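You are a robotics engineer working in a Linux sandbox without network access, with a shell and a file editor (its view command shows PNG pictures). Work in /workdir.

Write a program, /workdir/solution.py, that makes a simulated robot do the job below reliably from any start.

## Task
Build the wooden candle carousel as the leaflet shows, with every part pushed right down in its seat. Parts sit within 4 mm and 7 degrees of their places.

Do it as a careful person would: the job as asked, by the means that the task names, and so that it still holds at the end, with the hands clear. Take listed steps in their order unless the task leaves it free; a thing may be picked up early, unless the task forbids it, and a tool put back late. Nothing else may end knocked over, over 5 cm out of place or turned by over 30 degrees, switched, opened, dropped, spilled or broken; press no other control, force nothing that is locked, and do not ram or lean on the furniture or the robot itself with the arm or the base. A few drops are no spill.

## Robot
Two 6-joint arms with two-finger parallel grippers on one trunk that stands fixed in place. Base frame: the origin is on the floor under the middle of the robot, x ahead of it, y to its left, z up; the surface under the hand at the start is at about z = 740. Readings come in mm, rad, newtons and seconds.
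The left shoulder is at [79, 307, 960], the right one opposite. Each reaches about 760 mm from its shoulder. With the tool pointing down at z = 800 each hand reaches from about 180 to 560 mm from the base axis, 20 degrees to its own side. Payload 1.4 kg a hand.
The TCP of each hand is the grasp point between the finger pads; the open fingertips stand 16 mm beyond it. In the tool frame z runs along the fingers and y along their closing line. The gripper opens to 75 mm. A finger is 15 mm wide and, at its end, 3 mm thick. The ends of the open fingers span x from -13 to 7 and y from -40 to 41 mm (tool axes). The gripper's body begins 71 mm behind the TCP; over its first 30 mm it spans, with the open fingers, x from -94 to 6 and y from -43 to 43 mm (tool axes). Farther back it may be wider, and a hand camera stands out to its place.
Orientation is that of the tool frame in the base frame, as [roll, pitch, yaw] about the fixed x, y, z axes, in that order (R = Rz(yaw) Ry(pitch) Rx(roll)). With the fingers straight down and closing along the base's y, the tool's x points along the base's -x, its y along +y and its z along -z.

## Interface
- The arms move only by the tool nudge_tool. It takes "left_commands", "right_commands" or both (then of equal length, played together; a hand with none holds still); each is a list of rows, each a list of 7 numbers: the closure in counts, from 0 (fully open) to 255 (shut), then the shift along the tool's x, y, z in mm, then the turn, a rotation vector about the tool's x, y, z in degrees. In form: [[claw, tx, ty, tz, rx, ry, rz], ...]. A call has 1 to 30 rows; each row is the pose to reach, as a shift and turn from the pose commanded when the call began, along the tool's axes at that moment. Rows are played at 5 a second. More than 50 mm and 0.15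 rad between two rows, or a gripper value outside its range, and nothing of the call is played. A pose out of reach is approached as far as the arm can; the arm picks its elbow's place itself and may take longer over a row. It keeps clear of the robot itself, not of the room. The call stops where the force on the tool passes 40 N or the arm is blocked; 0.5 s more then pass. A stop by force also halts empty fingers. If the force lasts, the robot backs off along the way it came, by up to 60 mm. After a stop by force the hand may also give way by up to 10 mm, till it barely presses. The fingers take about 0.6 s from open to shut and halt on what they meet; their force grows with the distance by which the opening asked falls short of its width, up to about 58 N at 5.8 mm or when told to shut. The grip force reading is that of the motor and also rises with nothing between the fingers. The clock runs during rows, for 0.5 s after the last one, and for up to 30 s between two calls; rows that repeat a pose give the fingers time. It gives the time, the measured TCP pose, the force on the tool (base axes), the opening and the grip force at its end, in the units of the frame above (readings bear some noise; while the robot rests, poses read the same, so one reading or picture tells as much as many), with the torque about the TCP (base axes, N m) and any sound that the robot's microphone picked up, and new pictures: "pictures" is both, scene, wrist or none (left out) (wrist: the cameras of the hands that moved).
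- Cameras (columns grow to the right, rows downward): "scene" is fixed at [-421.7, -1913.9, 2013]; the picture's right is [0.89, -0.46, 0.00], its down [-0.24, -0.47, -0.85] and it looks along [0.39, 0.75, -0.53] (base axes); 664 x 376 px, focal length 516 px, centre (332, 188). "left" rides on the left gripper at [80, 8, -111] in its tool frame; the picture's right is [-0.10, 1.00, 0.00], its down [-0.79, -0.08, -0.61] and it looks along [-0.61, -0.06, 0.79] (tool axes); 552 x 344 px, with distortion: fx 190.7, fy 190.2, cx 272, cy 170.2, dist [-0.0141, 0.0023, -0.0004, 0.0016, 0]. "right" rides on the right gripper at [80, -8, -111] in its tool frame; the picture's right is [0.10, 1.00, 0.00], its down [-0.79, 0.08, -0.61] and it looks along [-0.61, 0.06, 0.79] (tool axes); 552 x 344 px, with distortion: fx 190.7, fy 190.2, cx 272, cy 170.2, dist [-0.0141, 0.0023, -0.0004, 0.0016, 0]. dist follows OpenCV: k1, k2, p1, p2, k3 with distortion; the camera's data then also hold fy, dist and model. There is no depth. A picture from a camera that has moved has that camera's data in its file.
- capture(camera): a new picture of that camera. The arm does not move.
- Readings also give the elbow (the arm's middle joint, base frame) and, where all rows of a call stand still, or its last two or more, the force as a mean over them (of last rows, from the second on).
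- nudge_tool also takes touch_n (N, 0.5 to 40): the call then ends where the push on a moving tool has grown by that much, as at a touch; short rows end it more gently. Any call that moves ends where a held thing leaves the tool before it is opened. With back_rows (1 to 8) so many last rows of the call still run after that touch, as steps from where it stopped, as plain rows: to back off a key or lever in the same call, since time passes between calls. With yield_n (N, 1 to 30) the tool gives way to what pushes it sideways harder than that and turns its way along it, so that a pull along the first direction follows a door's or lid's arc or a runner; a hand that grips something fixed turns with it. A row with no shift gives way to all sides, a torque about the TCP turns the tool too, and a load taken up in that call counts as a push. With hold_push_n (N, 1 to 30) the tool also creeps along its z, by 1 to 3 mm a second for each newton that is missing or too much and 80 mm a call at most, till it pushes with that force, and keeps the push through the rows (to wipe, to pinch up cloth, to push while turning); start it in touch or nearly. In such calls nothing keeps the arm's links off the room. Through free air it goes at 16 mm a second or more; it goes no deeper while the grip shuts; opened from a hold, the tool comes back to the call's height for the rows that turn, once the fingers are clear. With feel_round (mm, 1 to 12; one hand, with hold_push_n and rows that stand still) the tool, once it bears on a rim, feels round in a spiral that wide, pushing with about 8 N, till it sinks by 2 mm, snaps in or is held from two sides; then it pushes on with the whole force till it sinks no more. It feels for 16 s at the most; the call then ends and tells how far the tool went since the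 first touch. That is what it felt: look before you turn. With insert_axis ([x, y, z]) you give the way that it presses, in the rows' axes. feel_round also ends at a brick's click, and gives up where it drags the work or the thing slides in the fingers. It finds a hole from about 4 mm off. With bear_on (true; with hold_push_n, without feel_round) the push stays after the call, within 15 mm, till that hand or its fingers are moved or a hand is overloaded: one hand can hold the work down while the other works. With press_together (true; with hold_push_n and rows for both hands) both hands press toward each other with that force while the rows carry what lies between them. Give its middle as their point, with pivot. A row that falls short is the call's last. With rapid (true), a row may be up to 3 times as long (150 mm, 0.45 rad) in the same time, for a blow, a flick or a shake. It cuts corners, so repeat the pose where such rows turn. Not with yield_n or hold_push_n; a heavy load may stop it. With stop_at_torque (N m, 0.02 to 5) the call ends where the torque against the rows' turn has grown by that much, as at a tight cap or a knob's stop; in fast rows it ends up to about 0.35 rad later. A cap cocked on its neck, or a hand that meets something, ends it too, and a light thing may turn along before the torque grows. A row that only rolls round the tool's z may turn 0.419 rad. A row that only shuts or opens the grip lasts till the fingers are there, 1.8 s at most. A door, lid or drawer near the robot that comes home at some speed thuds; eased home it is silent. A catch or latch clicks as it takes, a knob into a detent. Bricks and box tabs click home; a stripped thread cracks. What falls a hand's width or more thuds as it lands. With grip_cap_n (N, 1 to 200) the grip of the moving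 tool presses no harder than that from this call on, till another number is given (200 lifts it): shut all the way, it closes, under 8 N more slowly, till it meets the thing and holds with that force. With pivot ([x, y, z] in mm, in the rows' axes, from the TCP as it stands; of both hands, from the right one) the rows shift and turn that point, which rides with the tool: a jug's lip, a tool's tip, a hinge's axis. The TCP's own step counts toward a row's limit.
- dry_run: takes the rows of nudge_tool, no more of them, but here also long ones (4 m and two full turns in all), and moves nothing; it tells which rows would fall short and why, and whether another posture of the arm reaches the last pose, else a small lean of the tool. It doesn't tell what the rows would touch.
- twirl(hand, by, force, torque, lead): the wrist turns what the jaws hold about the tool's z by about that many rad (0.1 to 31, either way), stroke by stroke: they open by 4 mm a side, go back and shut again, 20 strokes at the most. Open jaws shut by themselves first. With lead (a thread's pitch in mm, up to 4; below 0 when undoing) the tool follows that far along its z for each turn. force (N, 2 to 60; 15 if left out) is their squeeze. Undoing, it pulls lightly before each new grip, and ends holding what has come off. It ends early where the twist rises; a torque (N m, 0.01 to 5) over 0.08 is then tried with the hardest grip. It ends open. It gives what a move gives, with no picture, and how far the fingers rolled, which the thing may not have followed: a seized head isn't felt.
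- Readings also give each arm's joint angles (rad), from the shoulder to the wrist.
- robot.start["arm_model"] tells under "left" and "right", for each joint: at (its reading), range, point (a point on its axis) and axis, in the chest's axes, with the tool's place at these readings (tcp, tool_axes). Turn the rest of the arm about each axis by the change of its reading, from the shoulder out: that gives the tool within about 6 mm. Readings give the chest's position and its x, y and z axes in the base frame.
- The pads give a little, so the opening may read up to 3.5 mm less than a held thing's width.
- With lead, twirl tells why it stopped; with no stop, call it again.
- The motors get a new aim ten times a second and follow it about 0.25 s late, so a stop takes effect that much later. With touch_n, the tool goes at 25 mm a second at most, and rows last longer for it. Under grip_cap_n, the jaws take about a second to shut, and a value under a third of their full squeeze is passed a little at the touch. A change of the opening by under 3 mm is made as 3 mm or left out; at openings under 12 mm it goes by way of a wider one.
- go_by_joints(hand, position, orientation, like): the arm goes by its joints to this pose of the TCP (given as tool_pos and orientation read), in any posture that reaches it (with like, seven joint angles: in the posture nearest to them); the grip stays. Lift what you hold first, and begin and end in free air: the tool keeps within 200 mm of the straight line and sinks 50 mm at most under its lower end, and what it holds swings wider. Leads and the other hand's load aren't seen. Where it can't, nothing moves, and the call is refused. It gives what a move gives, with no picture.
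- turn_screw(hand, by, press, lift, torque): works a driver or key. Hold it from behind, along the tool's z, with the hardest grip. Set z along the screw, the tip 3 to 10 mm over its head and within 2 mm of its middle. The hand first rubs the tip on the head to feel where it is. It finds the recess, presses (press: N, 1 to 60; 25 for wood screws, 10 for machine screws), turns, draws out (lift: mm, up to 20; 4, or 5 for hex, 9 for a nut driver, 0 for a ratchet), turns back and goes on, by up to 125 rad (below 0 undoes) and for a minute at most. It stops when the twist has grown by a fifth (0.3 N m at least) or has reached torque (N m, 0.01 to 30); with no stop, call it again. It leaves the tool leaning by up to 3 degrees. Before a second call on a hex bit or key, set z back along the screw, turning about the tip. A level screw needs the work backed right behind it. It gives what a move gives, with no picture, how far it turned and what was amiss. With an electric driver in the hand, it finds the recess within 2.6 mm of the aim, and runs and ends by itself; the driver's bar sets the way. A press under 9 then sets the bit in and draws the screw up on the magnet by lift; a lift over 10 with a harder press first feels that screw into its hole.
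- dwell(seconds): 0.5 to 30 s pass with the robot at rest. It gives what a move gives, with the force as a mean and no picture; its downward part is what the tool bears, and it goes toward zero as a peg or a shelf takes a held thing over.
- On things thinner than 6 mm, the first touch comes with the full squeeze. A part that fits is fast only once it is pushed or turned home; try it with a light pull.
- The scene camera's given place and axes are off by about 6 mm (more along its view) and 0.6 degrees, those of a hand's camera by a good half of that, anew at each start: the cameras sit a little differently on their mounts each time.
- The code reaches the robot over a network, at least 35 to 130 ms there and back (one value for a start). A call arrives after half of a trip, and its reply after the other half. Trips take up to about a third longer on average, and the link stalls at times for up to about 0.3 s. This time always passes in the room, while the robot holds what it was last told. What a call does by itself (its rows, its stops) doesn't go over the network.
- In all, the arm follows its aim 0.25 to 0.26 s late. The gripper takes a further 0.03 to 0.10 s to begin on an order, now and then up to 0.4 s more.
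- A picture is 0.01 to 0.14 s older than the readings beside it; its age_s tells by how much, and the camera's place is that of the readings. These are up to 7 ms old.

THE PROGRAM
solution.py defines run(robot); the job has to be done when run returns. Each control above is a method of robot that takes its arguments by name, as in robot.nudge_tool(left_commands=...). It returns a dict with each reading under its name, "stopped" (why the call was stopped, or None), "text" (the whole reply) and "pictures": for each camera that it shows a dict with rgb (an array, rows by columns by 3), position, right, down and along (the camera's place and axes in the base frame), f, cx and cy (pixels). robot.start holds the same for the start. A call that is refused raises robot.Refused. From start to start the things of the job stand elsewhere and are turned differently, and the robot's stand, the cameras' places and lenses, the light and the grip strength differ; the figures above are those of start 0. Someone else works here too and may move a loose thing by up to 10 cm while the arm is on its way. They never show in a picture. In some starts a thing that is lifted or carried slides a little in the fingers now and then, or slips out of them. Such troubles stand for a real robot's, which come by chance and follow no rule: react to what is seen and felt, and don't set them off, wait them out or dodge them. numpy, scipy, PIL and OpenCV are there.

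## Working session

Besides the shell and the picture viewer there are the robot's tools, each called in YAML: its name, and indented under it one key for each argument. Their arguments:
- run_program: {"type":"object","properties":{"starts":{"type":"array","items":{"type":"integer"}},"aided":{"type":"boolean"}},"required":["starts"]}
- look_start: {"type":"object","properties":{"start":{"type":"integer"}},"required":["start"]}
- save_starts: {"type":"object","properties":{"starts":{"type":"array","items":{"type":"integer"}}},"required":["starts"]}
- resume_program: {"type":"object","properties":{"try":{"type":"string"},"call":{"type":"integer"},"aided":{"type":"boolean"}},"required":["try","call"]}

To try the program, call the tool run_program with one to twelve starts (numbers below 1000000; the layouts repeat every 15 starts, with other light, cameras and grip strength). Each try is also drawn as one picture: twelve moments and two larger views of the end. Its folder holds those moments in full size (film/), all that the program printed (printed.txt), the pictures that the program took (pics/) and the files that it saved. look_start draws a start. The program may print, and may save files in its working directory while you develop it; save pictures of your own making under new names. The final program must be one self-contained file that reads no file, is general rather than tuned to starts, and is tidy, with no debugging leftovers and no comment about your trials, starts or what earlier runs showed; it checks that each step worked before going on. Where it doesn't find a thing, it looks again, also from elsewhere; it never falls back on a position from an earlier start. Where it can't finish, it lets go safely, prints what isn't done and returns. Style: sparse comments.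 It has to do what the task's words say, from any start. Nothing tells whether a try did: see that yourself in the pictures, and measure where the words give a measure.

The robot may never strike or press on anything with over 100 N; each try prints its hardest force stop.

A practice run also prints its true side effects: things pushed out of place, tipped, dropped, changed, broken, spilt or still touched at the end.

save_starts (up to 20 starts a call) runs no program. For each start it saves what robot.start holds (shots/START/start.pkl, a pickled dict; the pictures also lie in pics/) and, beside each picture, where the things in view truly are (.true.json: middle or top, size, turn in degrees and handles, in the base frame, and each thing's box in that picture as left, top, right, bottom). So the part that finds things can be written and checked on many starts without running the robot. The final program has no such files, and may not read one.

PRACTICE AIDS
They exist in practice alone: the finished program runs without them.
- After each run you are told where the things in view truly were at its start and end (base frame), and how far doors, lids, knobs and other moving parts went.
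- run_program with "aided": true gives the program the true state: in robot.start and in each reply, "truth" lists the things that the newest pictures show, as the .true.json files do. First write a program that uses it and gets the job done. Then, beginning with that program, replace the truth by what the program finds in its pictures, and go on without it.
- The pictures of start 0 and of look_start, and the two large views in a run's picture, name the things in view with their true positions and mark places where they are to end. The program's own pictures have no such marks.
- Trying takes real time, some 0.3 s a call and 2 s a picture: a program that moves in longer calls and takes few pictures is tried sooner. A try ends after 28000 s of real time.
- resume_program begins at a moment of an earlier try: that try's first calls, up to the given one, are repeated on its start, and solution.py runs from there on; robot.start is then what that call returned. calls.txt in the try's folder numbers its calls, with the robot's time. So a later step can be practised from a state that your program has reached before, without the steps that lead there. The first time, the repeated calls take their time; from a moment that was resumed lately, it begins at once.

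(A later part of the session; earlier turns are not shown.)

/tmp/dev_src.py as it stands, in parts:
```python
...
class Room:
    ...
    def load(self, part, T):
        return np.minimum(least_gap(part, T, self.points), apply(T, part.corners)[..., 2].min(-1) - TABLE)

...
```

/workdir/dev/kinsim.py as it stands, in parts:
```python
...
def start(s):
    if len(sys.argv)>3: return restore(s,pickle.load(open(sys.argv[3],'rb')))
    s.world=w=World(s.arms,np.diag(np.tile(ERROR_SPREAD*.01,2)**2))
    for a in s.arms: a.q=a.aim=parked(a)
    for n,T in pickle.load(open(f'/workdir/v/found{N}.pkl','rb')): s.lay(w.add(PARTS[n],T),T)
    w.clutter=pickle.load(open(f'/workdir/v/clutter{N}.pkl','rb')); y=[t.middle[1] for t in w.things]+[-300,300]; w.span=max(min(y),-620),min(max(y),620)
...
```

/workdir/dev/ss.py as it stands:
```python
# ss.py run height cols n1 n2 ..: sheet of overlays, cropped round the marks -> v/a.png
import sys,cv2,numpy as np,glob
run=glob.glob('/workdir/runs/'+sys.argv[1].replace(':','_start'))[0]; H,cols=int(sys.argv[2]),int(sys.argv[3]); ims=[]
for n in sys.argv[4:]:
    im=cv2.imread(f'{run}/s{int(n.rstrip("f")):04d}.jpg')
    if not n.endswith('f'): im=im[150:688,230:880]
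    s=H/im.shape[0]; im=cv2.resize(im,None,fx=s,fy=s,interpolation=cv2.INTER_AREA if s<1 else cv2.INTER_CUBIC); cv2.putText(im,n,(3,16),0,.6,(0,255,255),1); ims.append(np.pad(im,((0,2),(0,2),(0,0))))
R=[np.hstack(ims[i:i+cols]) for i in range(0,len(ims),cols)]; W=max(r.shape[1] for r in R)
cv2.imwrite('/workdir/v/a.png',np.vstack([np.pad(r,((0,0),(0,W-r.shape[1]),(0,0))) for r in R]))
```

View /workdir/v/a.png

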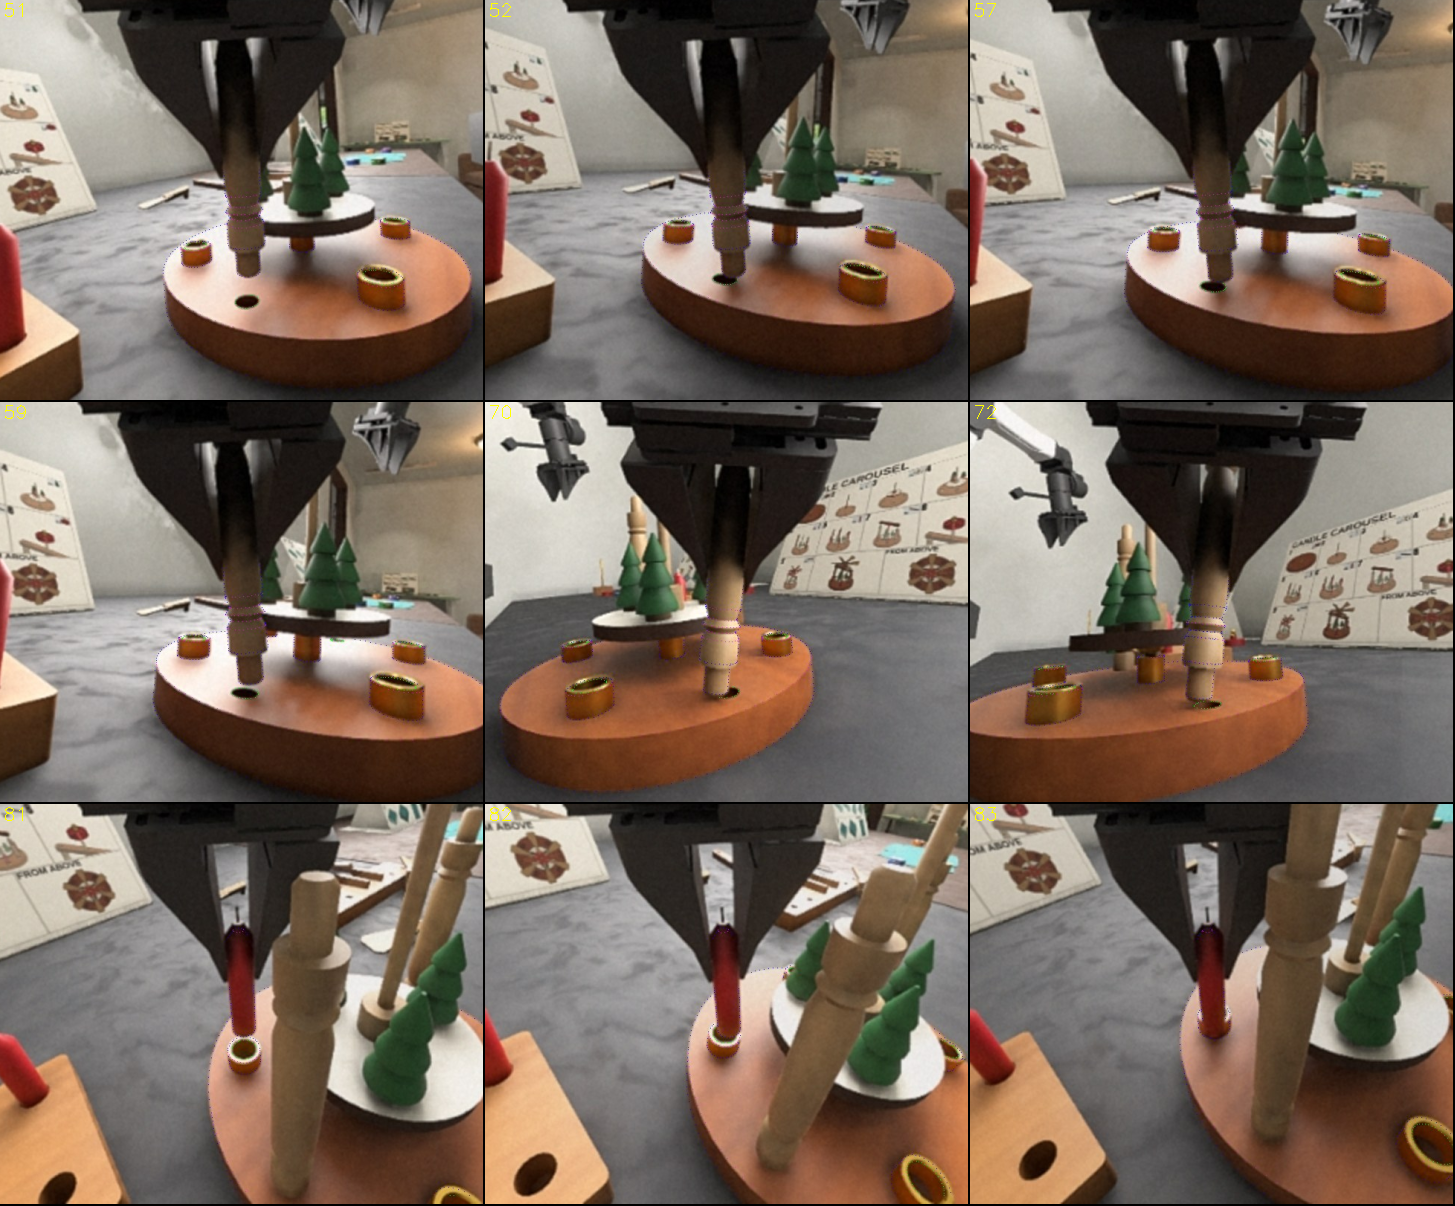

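```bash
cd /workdir; grep -v "## ck" runs/033_start0/log.txt | cut -c1-150 | grep -v -E "see#.*(rack)" | sed -n '18,120p'; grep -h END runs/033_start*/log.txt; grep -l feel_round runs/*/solution.py | head; python3 dev/ss.py 033:5 400 3 83 84 85
```

```text
 189.6    touch [-1.2  0.6  1. ] [ 0.1  0.8 -0.6] Fz 0.7 w 6.8
 191.2    slid [ 0.6 -2.9 -6.7] [-0.2  0.7  0. ] Fz 0.1 w 6.8
 193.6    inside [ -0.1  -2.5 -14.8] [-3.6  8.   0.4] Fz 2.7 w 6.8
 195.9    pressed [-0.1  0.2  0.5] [-0.1  0.1  0.3] Fz 7.2 w 6.8
 196.9     see#10 38 base 0.59 spin* 0.60
 196.9    eased [-1.  -0.1  1.3] [-0.2  0.   0.1] Fz -1.4 w 6.8
 201.0     see#11 39 base 0.64 spin 0.73
 201.0   released [ 0.4 -1.1  0.4] [-0.9 -0.2  0. ]
 201.0 direct right c4.2 w24 at [-10.   0.  30.] tilt 57->57 from [558.  55. 740.] to [ 321. -147.  783.]
 201.0 grasp turntable right c4.2 w24 at [-10.   0.  30.] tilt 57->57 from [558.  55. 740.] to [ 321. -147.  783.]
 231.6   at grasp [ 0.1  0.2  0.2  0.5 -0.8  0.6]
 234.0   width 21.3 of 23.8
 235.7     see#14 42 turn* 0.46
 235.7   in hand [-0.2 -0.2  0.4  0.3 -0.5  3.3] 21.3
 235.7 seat turntable [ 321.  -147.5  782.7] 1.5
 240.4     see#15 43 turn* 0.35 spin 0.70
 242.3     see#16 44 turn* 0.42 spin 0.61
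 244.4     see#17 45 turn* 0.43 spin 0.63
 245.9     see#18 46 turn* 0.46 spin 0.51
 253.3    over [ 0.2 -0.6  5.3] [-0.3 -0.7 -1.1] Fz 1.1 w 21.3
 255.0    sunk [ 5.  -0.2  1.2] [ 0.9  0.8 -0.2] Fz 2.3 w 21.3
 258.2     see#19 47 turn* 0.44 spin 0.56
 267.6    over [-0.2 -0.6  1.8] [ 0.1  0.9 -0.2] Fz 1.5 w 21.3
 269.2    sunk [ 3.8 -0.8  0.9] [1.5 1.4 0.6] Fz 3.1 w 21.3
 272.5     see#20 48 turn* 0.47 spin 0.55
 281.9    over [0.6 0.  4.9] [-0.5 -0.8  1. ] Fz -0.5 w 21.3
 283.5    sunk [ 4.7 -0.5  0.7] [0.8 0.4 1.7] Fz 2.1 w 21.3
 286.7     see#21 49 turn* 0.43 spin 0.52
 291.1    over [ 0.2 -0.2  5.2] [-0.3  0.1 -0.1] Fz 0.9 w 21.3
 292.7    sunk [ 4.9 -1.1  0.1] [0.9 1.5 0.9] Fz 2.2 w 21.3
 295.9     see#22 50 turn* 0.44 spin 0.55
 297.4     see#23 51 turn* 0.45 spin 0.51
 298.7    over [-0.2 -0.2  2.4] [-0.2  0.5  0.2] Fz 0.9 w 21.3
 300.3    sunk [ 4.6 -0.2  0.4] [1.2 1.3 1. ] Fz 2.4 w 21.3
 303.6     see#24 52 turn* 0.45 spin 0.52
 310.0    over [ 0.2 -0.2  3.4] [ 0.1  0.1 -0.4] Fz -0.3 w 21.3
 311.6    sunk [ 4.1 -0.5 -0.4] [1.3 1.2 0.1] Fz 1.5 w 21.3
 315.1     see#25 53 turn* 0.47 spin 0.54
 316.6     see#26 54 turn* 0.42 spin 0.52
 326.0    over [-0.  -0.2  2.3] [ 0.3 -1.1  1.2] Fz 0.9 w 21.3
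 327.6    sunk [ 4.1 -2.6  0.7] [ 1.4 -0.5  1.7] Fz 2.5 w 21.3
 331.1     see#27 55 turn* 0.40 spin 0.49
 332.4    over [ 0.2 -0.7  6. ] [ 0.6  0.3 -1.2] Fz -0.9 w 21.3
 334.1    sunk [ 4.1 -1.6 -0.9] [ 1.6  2.3 -0.5] Fz 1.7 w 21.3
 336.3 TROUBLE Trouble("the hole wasn't found")
 337.9     see#28 56 turn* 0.47
 337.9 seat turntable [ 320.8 -147.5  782.6] 0.9
 339.9     see#29 57 turn* 0.44 spin 0.57
 341.7     see#30 58 turn* 0.41 spin 0.62
 343.3     see#31 59 turn* 0.42 spin 0.52
 344.7    over [0.  0.  3.3] [0.2 0.8 0.1] Fz 0.4 w 21.3
 346.3    sunk [ 3.5 -0.2 -2. ] [1.4 2.3 0.8] Fz 1.6 w 21.3
 349.6     see#32 60 turn* 0.47 spin 0.56
 352.0    over [-0.1 -0.5  3.7] [0.1 0.8 0.2] Fz -0.9 w 21.3
 353.6    sunk [ 1.4 -1.1 -2.8] [1.3 2.5 0.6] Fz 1.7 w 21.3
 354.6    pushed [ 2.9 -2.2 -3.3] [1.7 2.3 0.8] Fz 4.3 w 21.3
 357.8     see#33 61 turn* 0.47 spin 0.55
 361.2    over [-0.  -0.2  3.6] [-0.4  0.6  1.3] Fz 0.8 w 21.3
 362.9    sunk [ 2.3 -0.3 -2.2] [0.9 2.5 1.8] Fz 2.5 w 21.3
 366.1     see#34 62 turn* 0.46 spin 0.52
 369.5    over [ 0.2 -0.6  4.2] [0.2 1.  0.3] Fz 0.8 w 21.3
 371.1    sunk [ 3.5  0.4 -3.4] [1.2 3.1 1. ] Fz 0.9 w 21.3
 372.1    pushed [ 4.4 -2.5 -4. ] [1.4 2.7 0.7] Fz 4.6 w 21.3
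 375.3     see#35 63 turn* 0.45 spin 0.50
 378.8    over [ 0.3 -0.3  5.2] [-0.   0.6  0.2] Fz 1.0 w 21.3
 380.4    sunk [ 3.6  0.4 -2.6] [1.1 3.1 0.9] Fz 1.4 w 21.3
 381.4    pushed [ 4.7 -2.  -2.8] [1.6 2.7 0.9] Fz 4.7 w 21.3
 384.7     see#36 64 turn* 0.46 spin 0.47
 394.2    over [0.4 0.3 1.6] [-0.1  0.9 -0.2] Fz -1.4 w 21.3
 395.8    sunk [ 1.9 -0.9 -3.4] [0.6 2.2 0.1] Fz 1.3 w 21.3
 396.8    pushed [ 2.4 -2.3 -7.3] [0.6 2.4 0.4] Fz 4.1 w 21.3
 403.2    pressed [ 4.3 -4.  13.4] [ 2.6 -2.8  0.8] Fz 15.1 w 21.3
 404.5     see#37 65 turn* 0.24 spin 0.26
 404.5    eased [-6.4 -6.9 -8.5] [-27.1  -4.7   6.6] Fz 1.2 w 21.3
 408.8     see#38 66 spin 0.26 turn 0.22
 408.8   released [ 3.9 -8.7 -8.5] [-27.1  -4.8   6.6]
 408.8     see#39 67 base 0.59 turn 0.23 spin 0.26
 408.8 look for turntable [ 322.5 -150.1  786.4]
 424.8     see#40 68 turn 0.38
 437.9     see#41 69 turn 0.25
 459.6     see#42 70 turn 0.07
 459.6   forgotten
 459.6 TROUBLE Trouble('a thing had to be looked for')
2257.1 direct left c1.1 w17 at [-0. -2. 62.] tilt 53->52 from [452. 173. 750.] to [319. -68. 746.]
2257.1 grasp pillar left c1.1 w17 at [-0. -2. 62.] tilt 53->52 from [452. 173. 750.] to [319. -68. 746.]
2295.6   at grasp [ 0.4 -0.2 -0.4 -0.3  0.2  0.3]
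2298.0   width 16.7 of 17.4
2299.6     see#45 486 pill* 0.39
2299.6   in hand [ 0.   0.3 -1.4  4.1  0.3  0.1] 16.7
2299.6 seat pillar [319.4 -68.2 745.5] 0.2
2304.9     see#46 487 base 0.46 pill* 0.40 spin 0.60
2307.0     see#47 488 base 0.47 pill* 0.45
2308.8     see#48 489 base 0.49 pill* 0.44
2319.6    touch [ 0.9 -1.6  1.7] [ 0.5 -0.2 -0.1] Fz 2.2 w 16.7
2321.2    slid [ 0.3 -0.1  1. ] [-0.2  0.2 -0.5] Fz 1.9 w 16.7
2323.7    inside [ 7.1 -0.6  1.4] [ 2.8 -7.7 -0.1] Fz 5.1 w 16.7
2327.3     see#49 490 base 0.50 pill* 0.47
2331.1    touch [1.  0.6 1.7] [ 0.4 -0.1  0.4] Fz 2.8 w 16.7
2332.7    slid [0.5 1.  1.3] [-0.2  0.1 -0.2] Fz 1.7 w 16.7
2335.1    inside [ 3.9 -0.3  1.3] [ 3.1 -7.2 -0.4] Fz 7.3 w 16.7
2338.8     see#50 491 base 0.49 pill* 0.44
2345.7    touch [2.8 0.7 2.4] [ 0.6 -0.3 -0.2] Fz 2.6 w 16.7
2347.3    slid [2.2 0.6 1.8] [-0.6 -0.  -0.5] Fz 2.1 w 16.7
3809.9 END cpu 945
1599.0 END cpu 577
 779.6 END cpu 140
 653.1 END cpu 149
```

View /workdir/v/a.png

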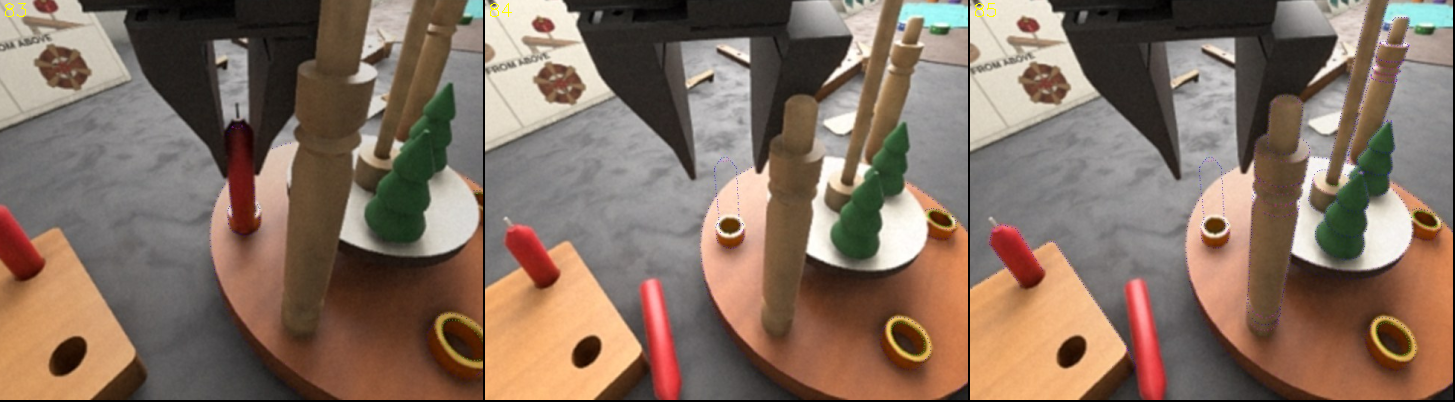

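```bash
cd /workdir; cat > dev/zz.py <<'E'
# zz.py run view x y half ...: zooms of raw pictures (upside down as in overlays) with overlay of the state after -> v/a.png
import sys,cv2,numpy as np,glob
run=glob.glob('/workdir/runs/'+sys.argv[1].replace(':','_start'))[0]; x,y,h=map(int,sys.argv[2:5]); ims=[]
for n in sys.argv[5:]:
    im=cv2.imread(f'{run}/s{int(n):04d}.jpg')[y-h:y+h,x-h:x+h]; im=cv2.resize(im,(480,480),interpolation=cv2.INTER_CUBIC); cv2.putText(im,n,(3,16),0,.6,(0,255,255),1); ims.append(im)
ims+=[ims[0]*0]*(-len(ims)%3)
cv2.imwrite('/workdir/v/a.png',np.vstack([np.hstack(ims[i:i+3]) for i in range(0,len(ims),3)]))
E
python3 dev/zz.py 033:5 555 420 110 81 82 83; cp v/a.png v/b.png; python3 dev/ss.py 033:0 400 3 14 15 18 20 26 36 37 38 39; sed -n '/^ *[0-9]/p' runs/033_start5/calls.txt | tail -22 | cut -c1-260
```

```text
511 758.4 s nudge_tool
512 758.4 s capture
513 761.0 s nudge_tool
514 761.0 s capture
515 763.4 s nudge_tool
516 763.5 s capture
517 764.9 s nudge_tool
518 764.9 s capture
519 766.0 s nudge_tool
520 767.0 s nudge_tool
521 768.0 s nudge_tool
522 769.1 s nudge_tool
523 770.7 s nudge_tool
524 773.0 s nudge_tool
525 774.6 s nudge_tool
526 775.8 s nudge_tool
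527 775.8 s capture
528 776.9 s nudge_tool
529 778.1 s nudge_tool
530 779.6 s nudge_tool
531 779.7 s capture
532 779.9 s capture
```

View /workdir/v/b.png

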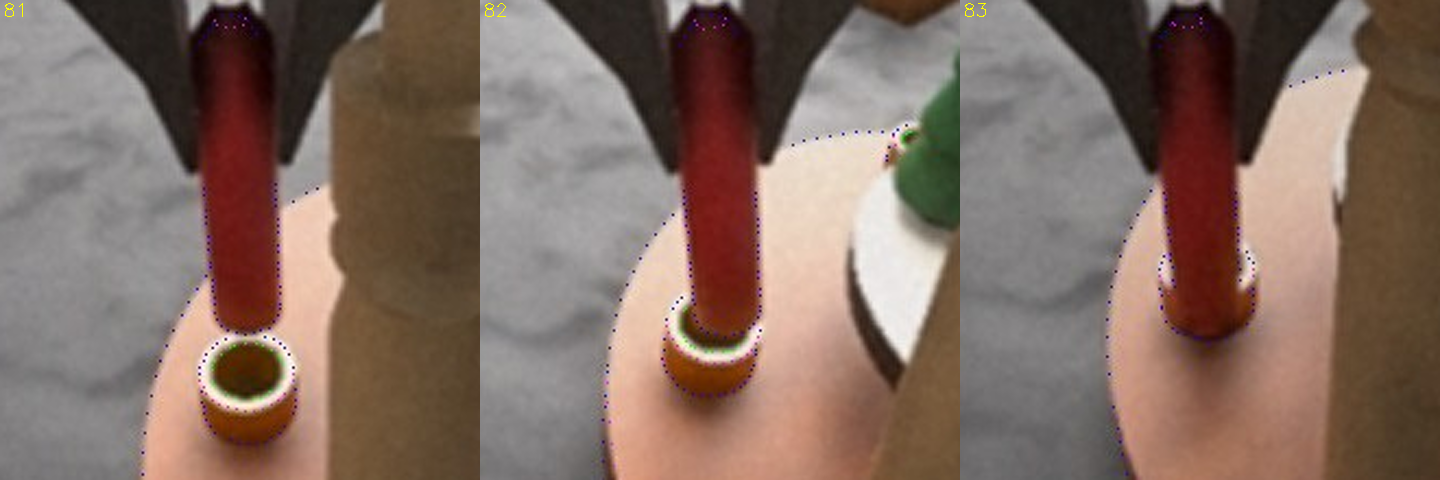

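View /workdir/v/a.png

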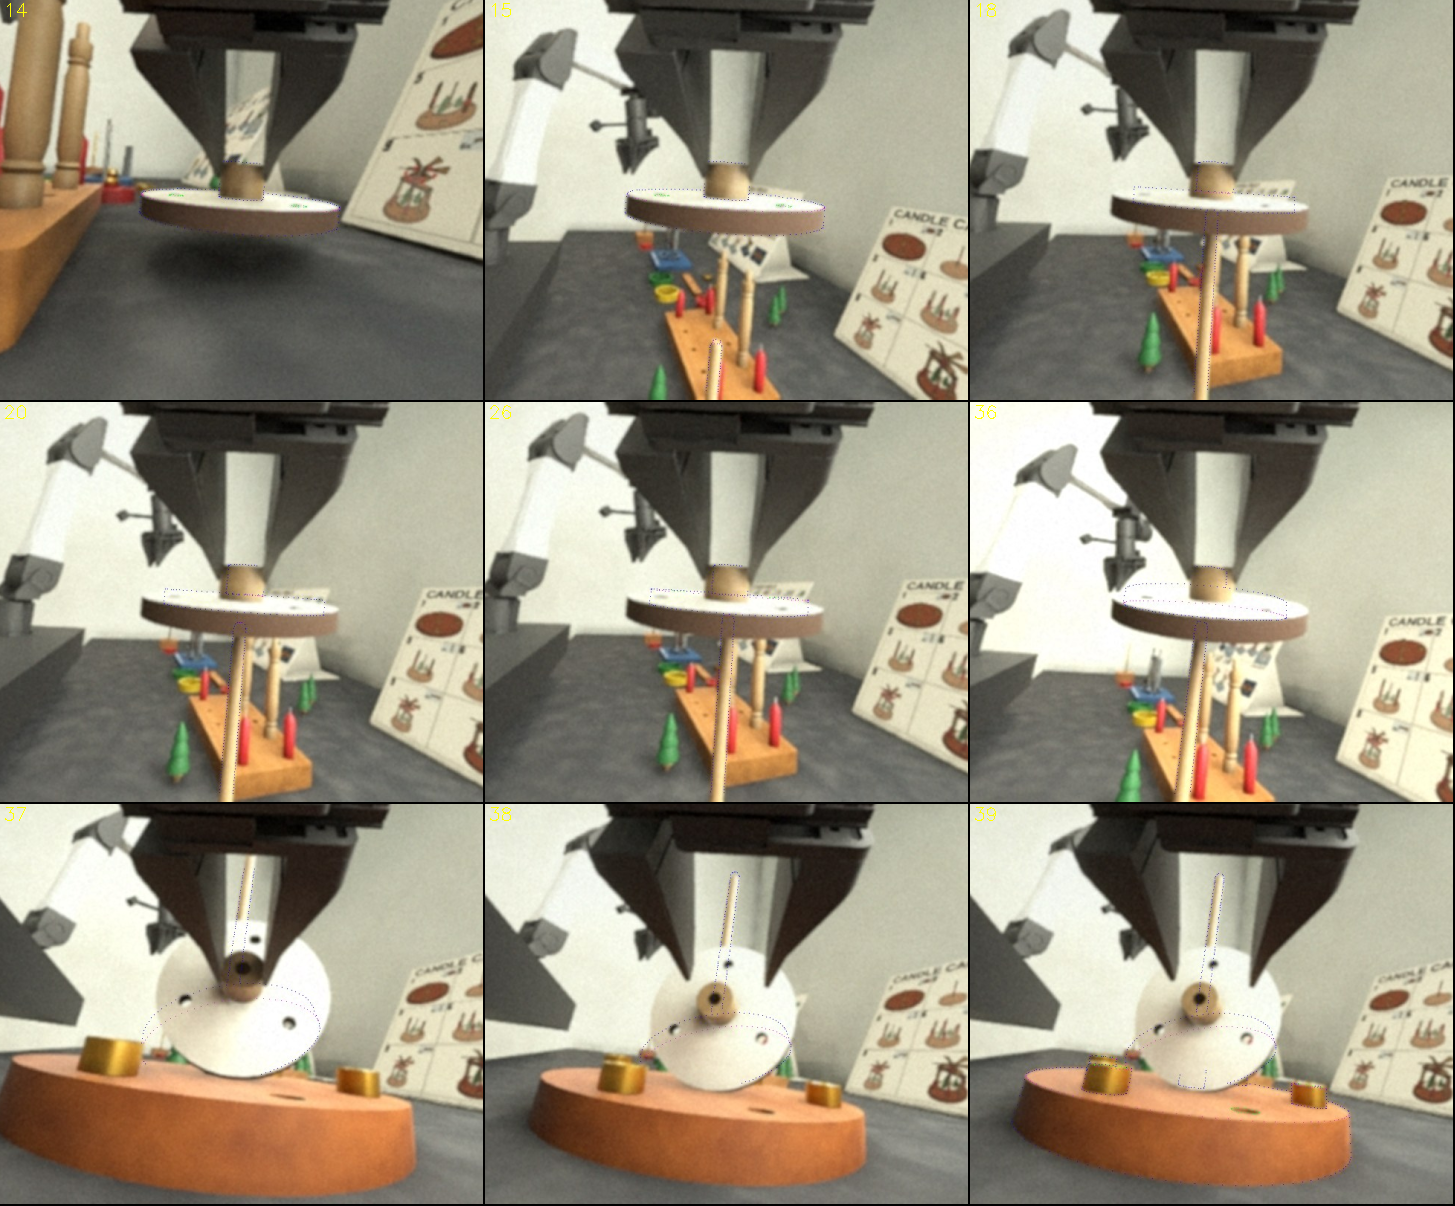

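```bash
cd /workdir; cp -r src /tmp/src_bak2; for s in 5 7 1 0; do echo start $s; for n in 001 005 009; do f=runs/033_start$s/ck$n.pkl; [ -f $f ] && echo $n $(stat -c %y $f | cut -c12-19) $(grep "## ck $((10#$n)) " runs/033_start$s/log.txt); done; done; stat -c %y runs/033_start0/start.pkl runs/033_start0/log.txt runs/033_start1/log.txt; cat dev/kinsim.py dev/allk.sh dev/ks.sh dev/kin.py; python3 - <<'E'
import pickle,numpy as np
s=pickle.load(open('/workdir/runs/033_start5/start.pkl','rb')); print(np.round(s['arm_model']['left']['range'],2)); print(np.round(s['arm_model']['right']['range'],2))
E
```

```text
start 5
001 11:15:37 141.0 ## ck 1 cpu 65
005 11:21:53 363.3 ## ck 5 cpu 87
009 11:35:40 725.8 ## ck 9 cpu 129
start 7
001 11:15:42 141.6 ## ck 1 cpu 67
005 11:19:53 303.2 ## ck 5 cpu 87
009 11:23:54 417.9 ## ck 9 cpu 107
start 1
001 11:15:54 150.0 ## ck 1 cpu 67
005 11:20:50 329.6 ## ck 5 cpu 86
009 11:26:03 480.3 ## ck 9 cpu 115
start 0
001 11:15:58 146.5 ## ck 1 cpu 74
005 11:26:36 471.2 ## ck 5 cpu 128
009 11:37:48 876.4 ## ck 9 cpu 217
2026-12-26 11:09:57.340265620 +0000
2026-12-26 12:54:11.092355697 +0000
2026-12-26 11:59:11.577813654 +0000
# kinematic stand-in without pictures: kinsim.py layout [seed] [checkpoint]
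import sys,os,pickle; sys.path.insert(0,'/workdir/dev'); from build import source
N=int(sys.argv[1]); len(sys.argv)>3 or os.system(f'rm -rf /tmp/k{N}'); os.makedirs(f'/tmp/k{N}',exist_ok=True); os.chdir(f'/tmp/k{N}')
exec(compile(source(True),'/tmp/dev_src.py','exec')); open('/tmp/dev_src.py','w').write(source(True)); RESUME=None
exec(compile(open('/workdir/dev/trace.py').read(),'/workdir/dev/trace.py','exec'))
RANDOM=np.random.default_rng(int(sys.argv[2]) if len(sys.argv)>2 else 0)
class Fake:
    class Refused(Exception): pass
    start=pickle.load(open(f'/workdir/shots/{N}/start.pkl','rb'))
def tick(a,n): a.reply=dict(time=now()+n)
def follow(s,Q,push=None,claws=None,**k):
    Q=np.array(Q); tick(s,.2*len(Q)+.7)
    if not s.allows(Q): note('!! not allowed',s.ik(s.fk(Q))[1].min(),CHEST.distance(apply(s.fk(Q),BODY_TIPS)).min())
    R=Room(JOB.world,s,[t for t in JOB.world.things if t is FOCUS[0]]); T=s.hand(Q); g=[R.fingers(T,s.opening).min(),R.body(T).min(),R.links(Q).min()]
    if min(g[0]+2,g[1],g[2])<2: note('!! tight',np.array(g),[f.name for f in traceback.extract_stack()][-4:-1])
    s.q=s.aim=Q[-1]; return np.zeros(6)
def send(s,aims,claws=None,**k): s.q=s.aim=np.array(aims[-1]); tick(s,.2*len(aims)+.7)
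def grip(s,opening,force=None,rows=1): s.opening=FOCUS[1] if opening==0 else min(opening,75); tick(s,.2*rows+.7)
FOCUS=[None,0]; _grasp=Handler.grasp
def grasp(s,plan,thing,*a,**k): FOCUS[:]=thing,plan.width; return _grasp(s,plan,thing,*a,**k)
_drag=Handler.drag
def drag(s,thing,*a): FOCUS[:]=thing,0; return _drag(s,thing,*a)
Handler.drag=drag; Handler.grasp=grasp; DRAG=DRAG*1e-6
Arm.follow,Arm.send,Arm.grip=follow,send,grip; Arm.sync=lambda s:None; Arm.view=lambda s:tick(s,1)
Watcher.look_for=None; Watcher.see=lambda s,v,things:{t:.7 for t in things}; Watcher.track=lambda *a:None; Fitter.where=lambda *a:None
PARTS={p.name:p for p in KIT}
def start(s):
    if len(sys.argv)>3: return restore(s,pickle.load(open(sys.argv[3],'rb')))
    s.world=w=World(s.arms,np.diag(np.tile(ERROR_SPREAD*.01,2)**2))
    for a in s.arms: a.q=a.aim=parked(a)
    for n,T in pickle.load(open(f'/workdir/v/found{N}.pkl','rb')): s.lay(w.add(PARTS[n],T),T)
    w.clutter=pickle.load(open(f'/workdir/v/clutter{N}.pkl','rb')); y=[t.middle[1] for t in w.things]+[-300,300]; w.span=max(min(y),-620),min(max(y),620)
Job.start=start
_advance=Job.advance
def advance(s,step):
    t=time.process_time()
    try: return _advance(s,step)
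    finally: COUNT[step.part.name]+=1
Job.advance=advance
run(Fake()); L=open('log.txt').read()
print(N,'t',round(now()),'cpu',round(time.process_time()),{k[:4]:v for k,v in COUNT.items() if k!='ck'},'trouble',L.count('TROUBLE'),'tight',L.count('!!'))
export OMP_NUM_THREADS=1 OPENBLAS_NUM_THREADS=1
echo ${@:-0 1 2 3 4 5 6 7 8 9 10 11 12 13 14} | tr ' ' '\n' | xargs -P2 -I{} sh -c 'timeout 900 python3 /workdir/dev/kinsim.py {} ${SEED:-0} 2>&1 | tr "\n" ";"; echo'
for n in $@; do echo "== $n"; grep -v "at grasp\|width\|in hand\|## ck" /tmp/k$n/log.txt | cut -c8-150 | awk '/TROUBLE|!!/{k=substr($0,1,12) p; if(c[k]++<1){print p; print}} /^fetch|^  spun|^drag|^base|Error|File/{if(d[$0]++<1)print} !/TROUBLE|!!/{p=$0}' | head -${M:-14}; done
import numpy as np, pickle
from scipy.spatial.transform import Rotation as Rot
from scipy.optimize import least_squares
def rv(v): return Rot.from_rotvec(v).as_matrix()
class Arm:
    def __init__(s, start, side):
        m=start['arm_model'][side]
        s.idx=[0,1,3,4,5,6]
        s.at=np.array(m['at'])[s.idx]; s.rng=np.array(m['range'])[s.idx]
        c=np.array(start['chest position'])
        s.pt=np.array(m['point'])[s.idx]+c; s.ax=np.array(m['axis'])[s.idx]
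        s.ax/=np.linalg.norm(s.ax,axis=1)[:,None]
        s.tcp=np.array(m['tcp'])+c; s.R0=np.array(m['tool_axes']).T
    def fk(s,q):
        R=np.eye(3); t=np.zeros(3)
        for i in range(6):
            r=rv(s.ax[i]*(q[i]-s.at[i]))
            t=t+R@(s.pt[i]-r@s.pt[i]); R=R@r
        return R@s.tcp+t, R@s.R0
    def ik(s,p,R,q0=None,m=0.03):
        q0=s.at if q0 is None else q0
        def f(q):
            a,b=s.fk(q); return np.r_[a-p,200*Rot.from_matrix(b@R.T).as_rotvec()]
        r=least_squares(f,np.clip(q0,s.rng[:,0]+m+1e-3,s.rng[:,1]-m-1e-3),bounds=(s.rng[:,0]+m,s.rng[:,1]-m))
        return r.x,np.linalg.norm(r.fun)
D=np.diag([-1.,1,-1])
def ori(yaw,tilt):
    return rv([0,0,np.radians(yaw)])@rv([0,-np.radians(tilt),0])@D
if __name__=='__main__':
    d=pickle.load(open('/workdir/shots/0/start.pkl','rb'))
    A=Arm(d,'right')
    print(np.array(d['arm_model']['right']['tool_axes']), Rot.from_euler('xyz',d['right_orientation']).as_matrix())
    for tilt in [-15,0,15,30,45,60,75,90]:
        out=[]
        for z in [750,800,850,900,950,1000,1050]:
            ok=[]; q=A.at
            for r in range(100,800,20):
                q,e=A.ik(np.array([60+r,-300,z]),ori(0,tilt),q)
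                if e<0.5: ok.append(r)
            out.append((z,min(ok),max(ok)) if ok else None)
        print(tilt,out)
[[-2.58  3.02]
 [-1.54  2.06]
 [ 0.    0.  ]
 [ 0.03  3.05]
 [-1.54  1.54]
 [ 0.03  3.11]
 [-2.06  2.06]]
[[-2.58  3.02]
 [-1.54  2.06]
 [ 0.    0.  ]
 [ 0.03  3.05]
 [-1.54  1.54]
 [ 0.03  3.11]
 [-2.06  2.06]]
```

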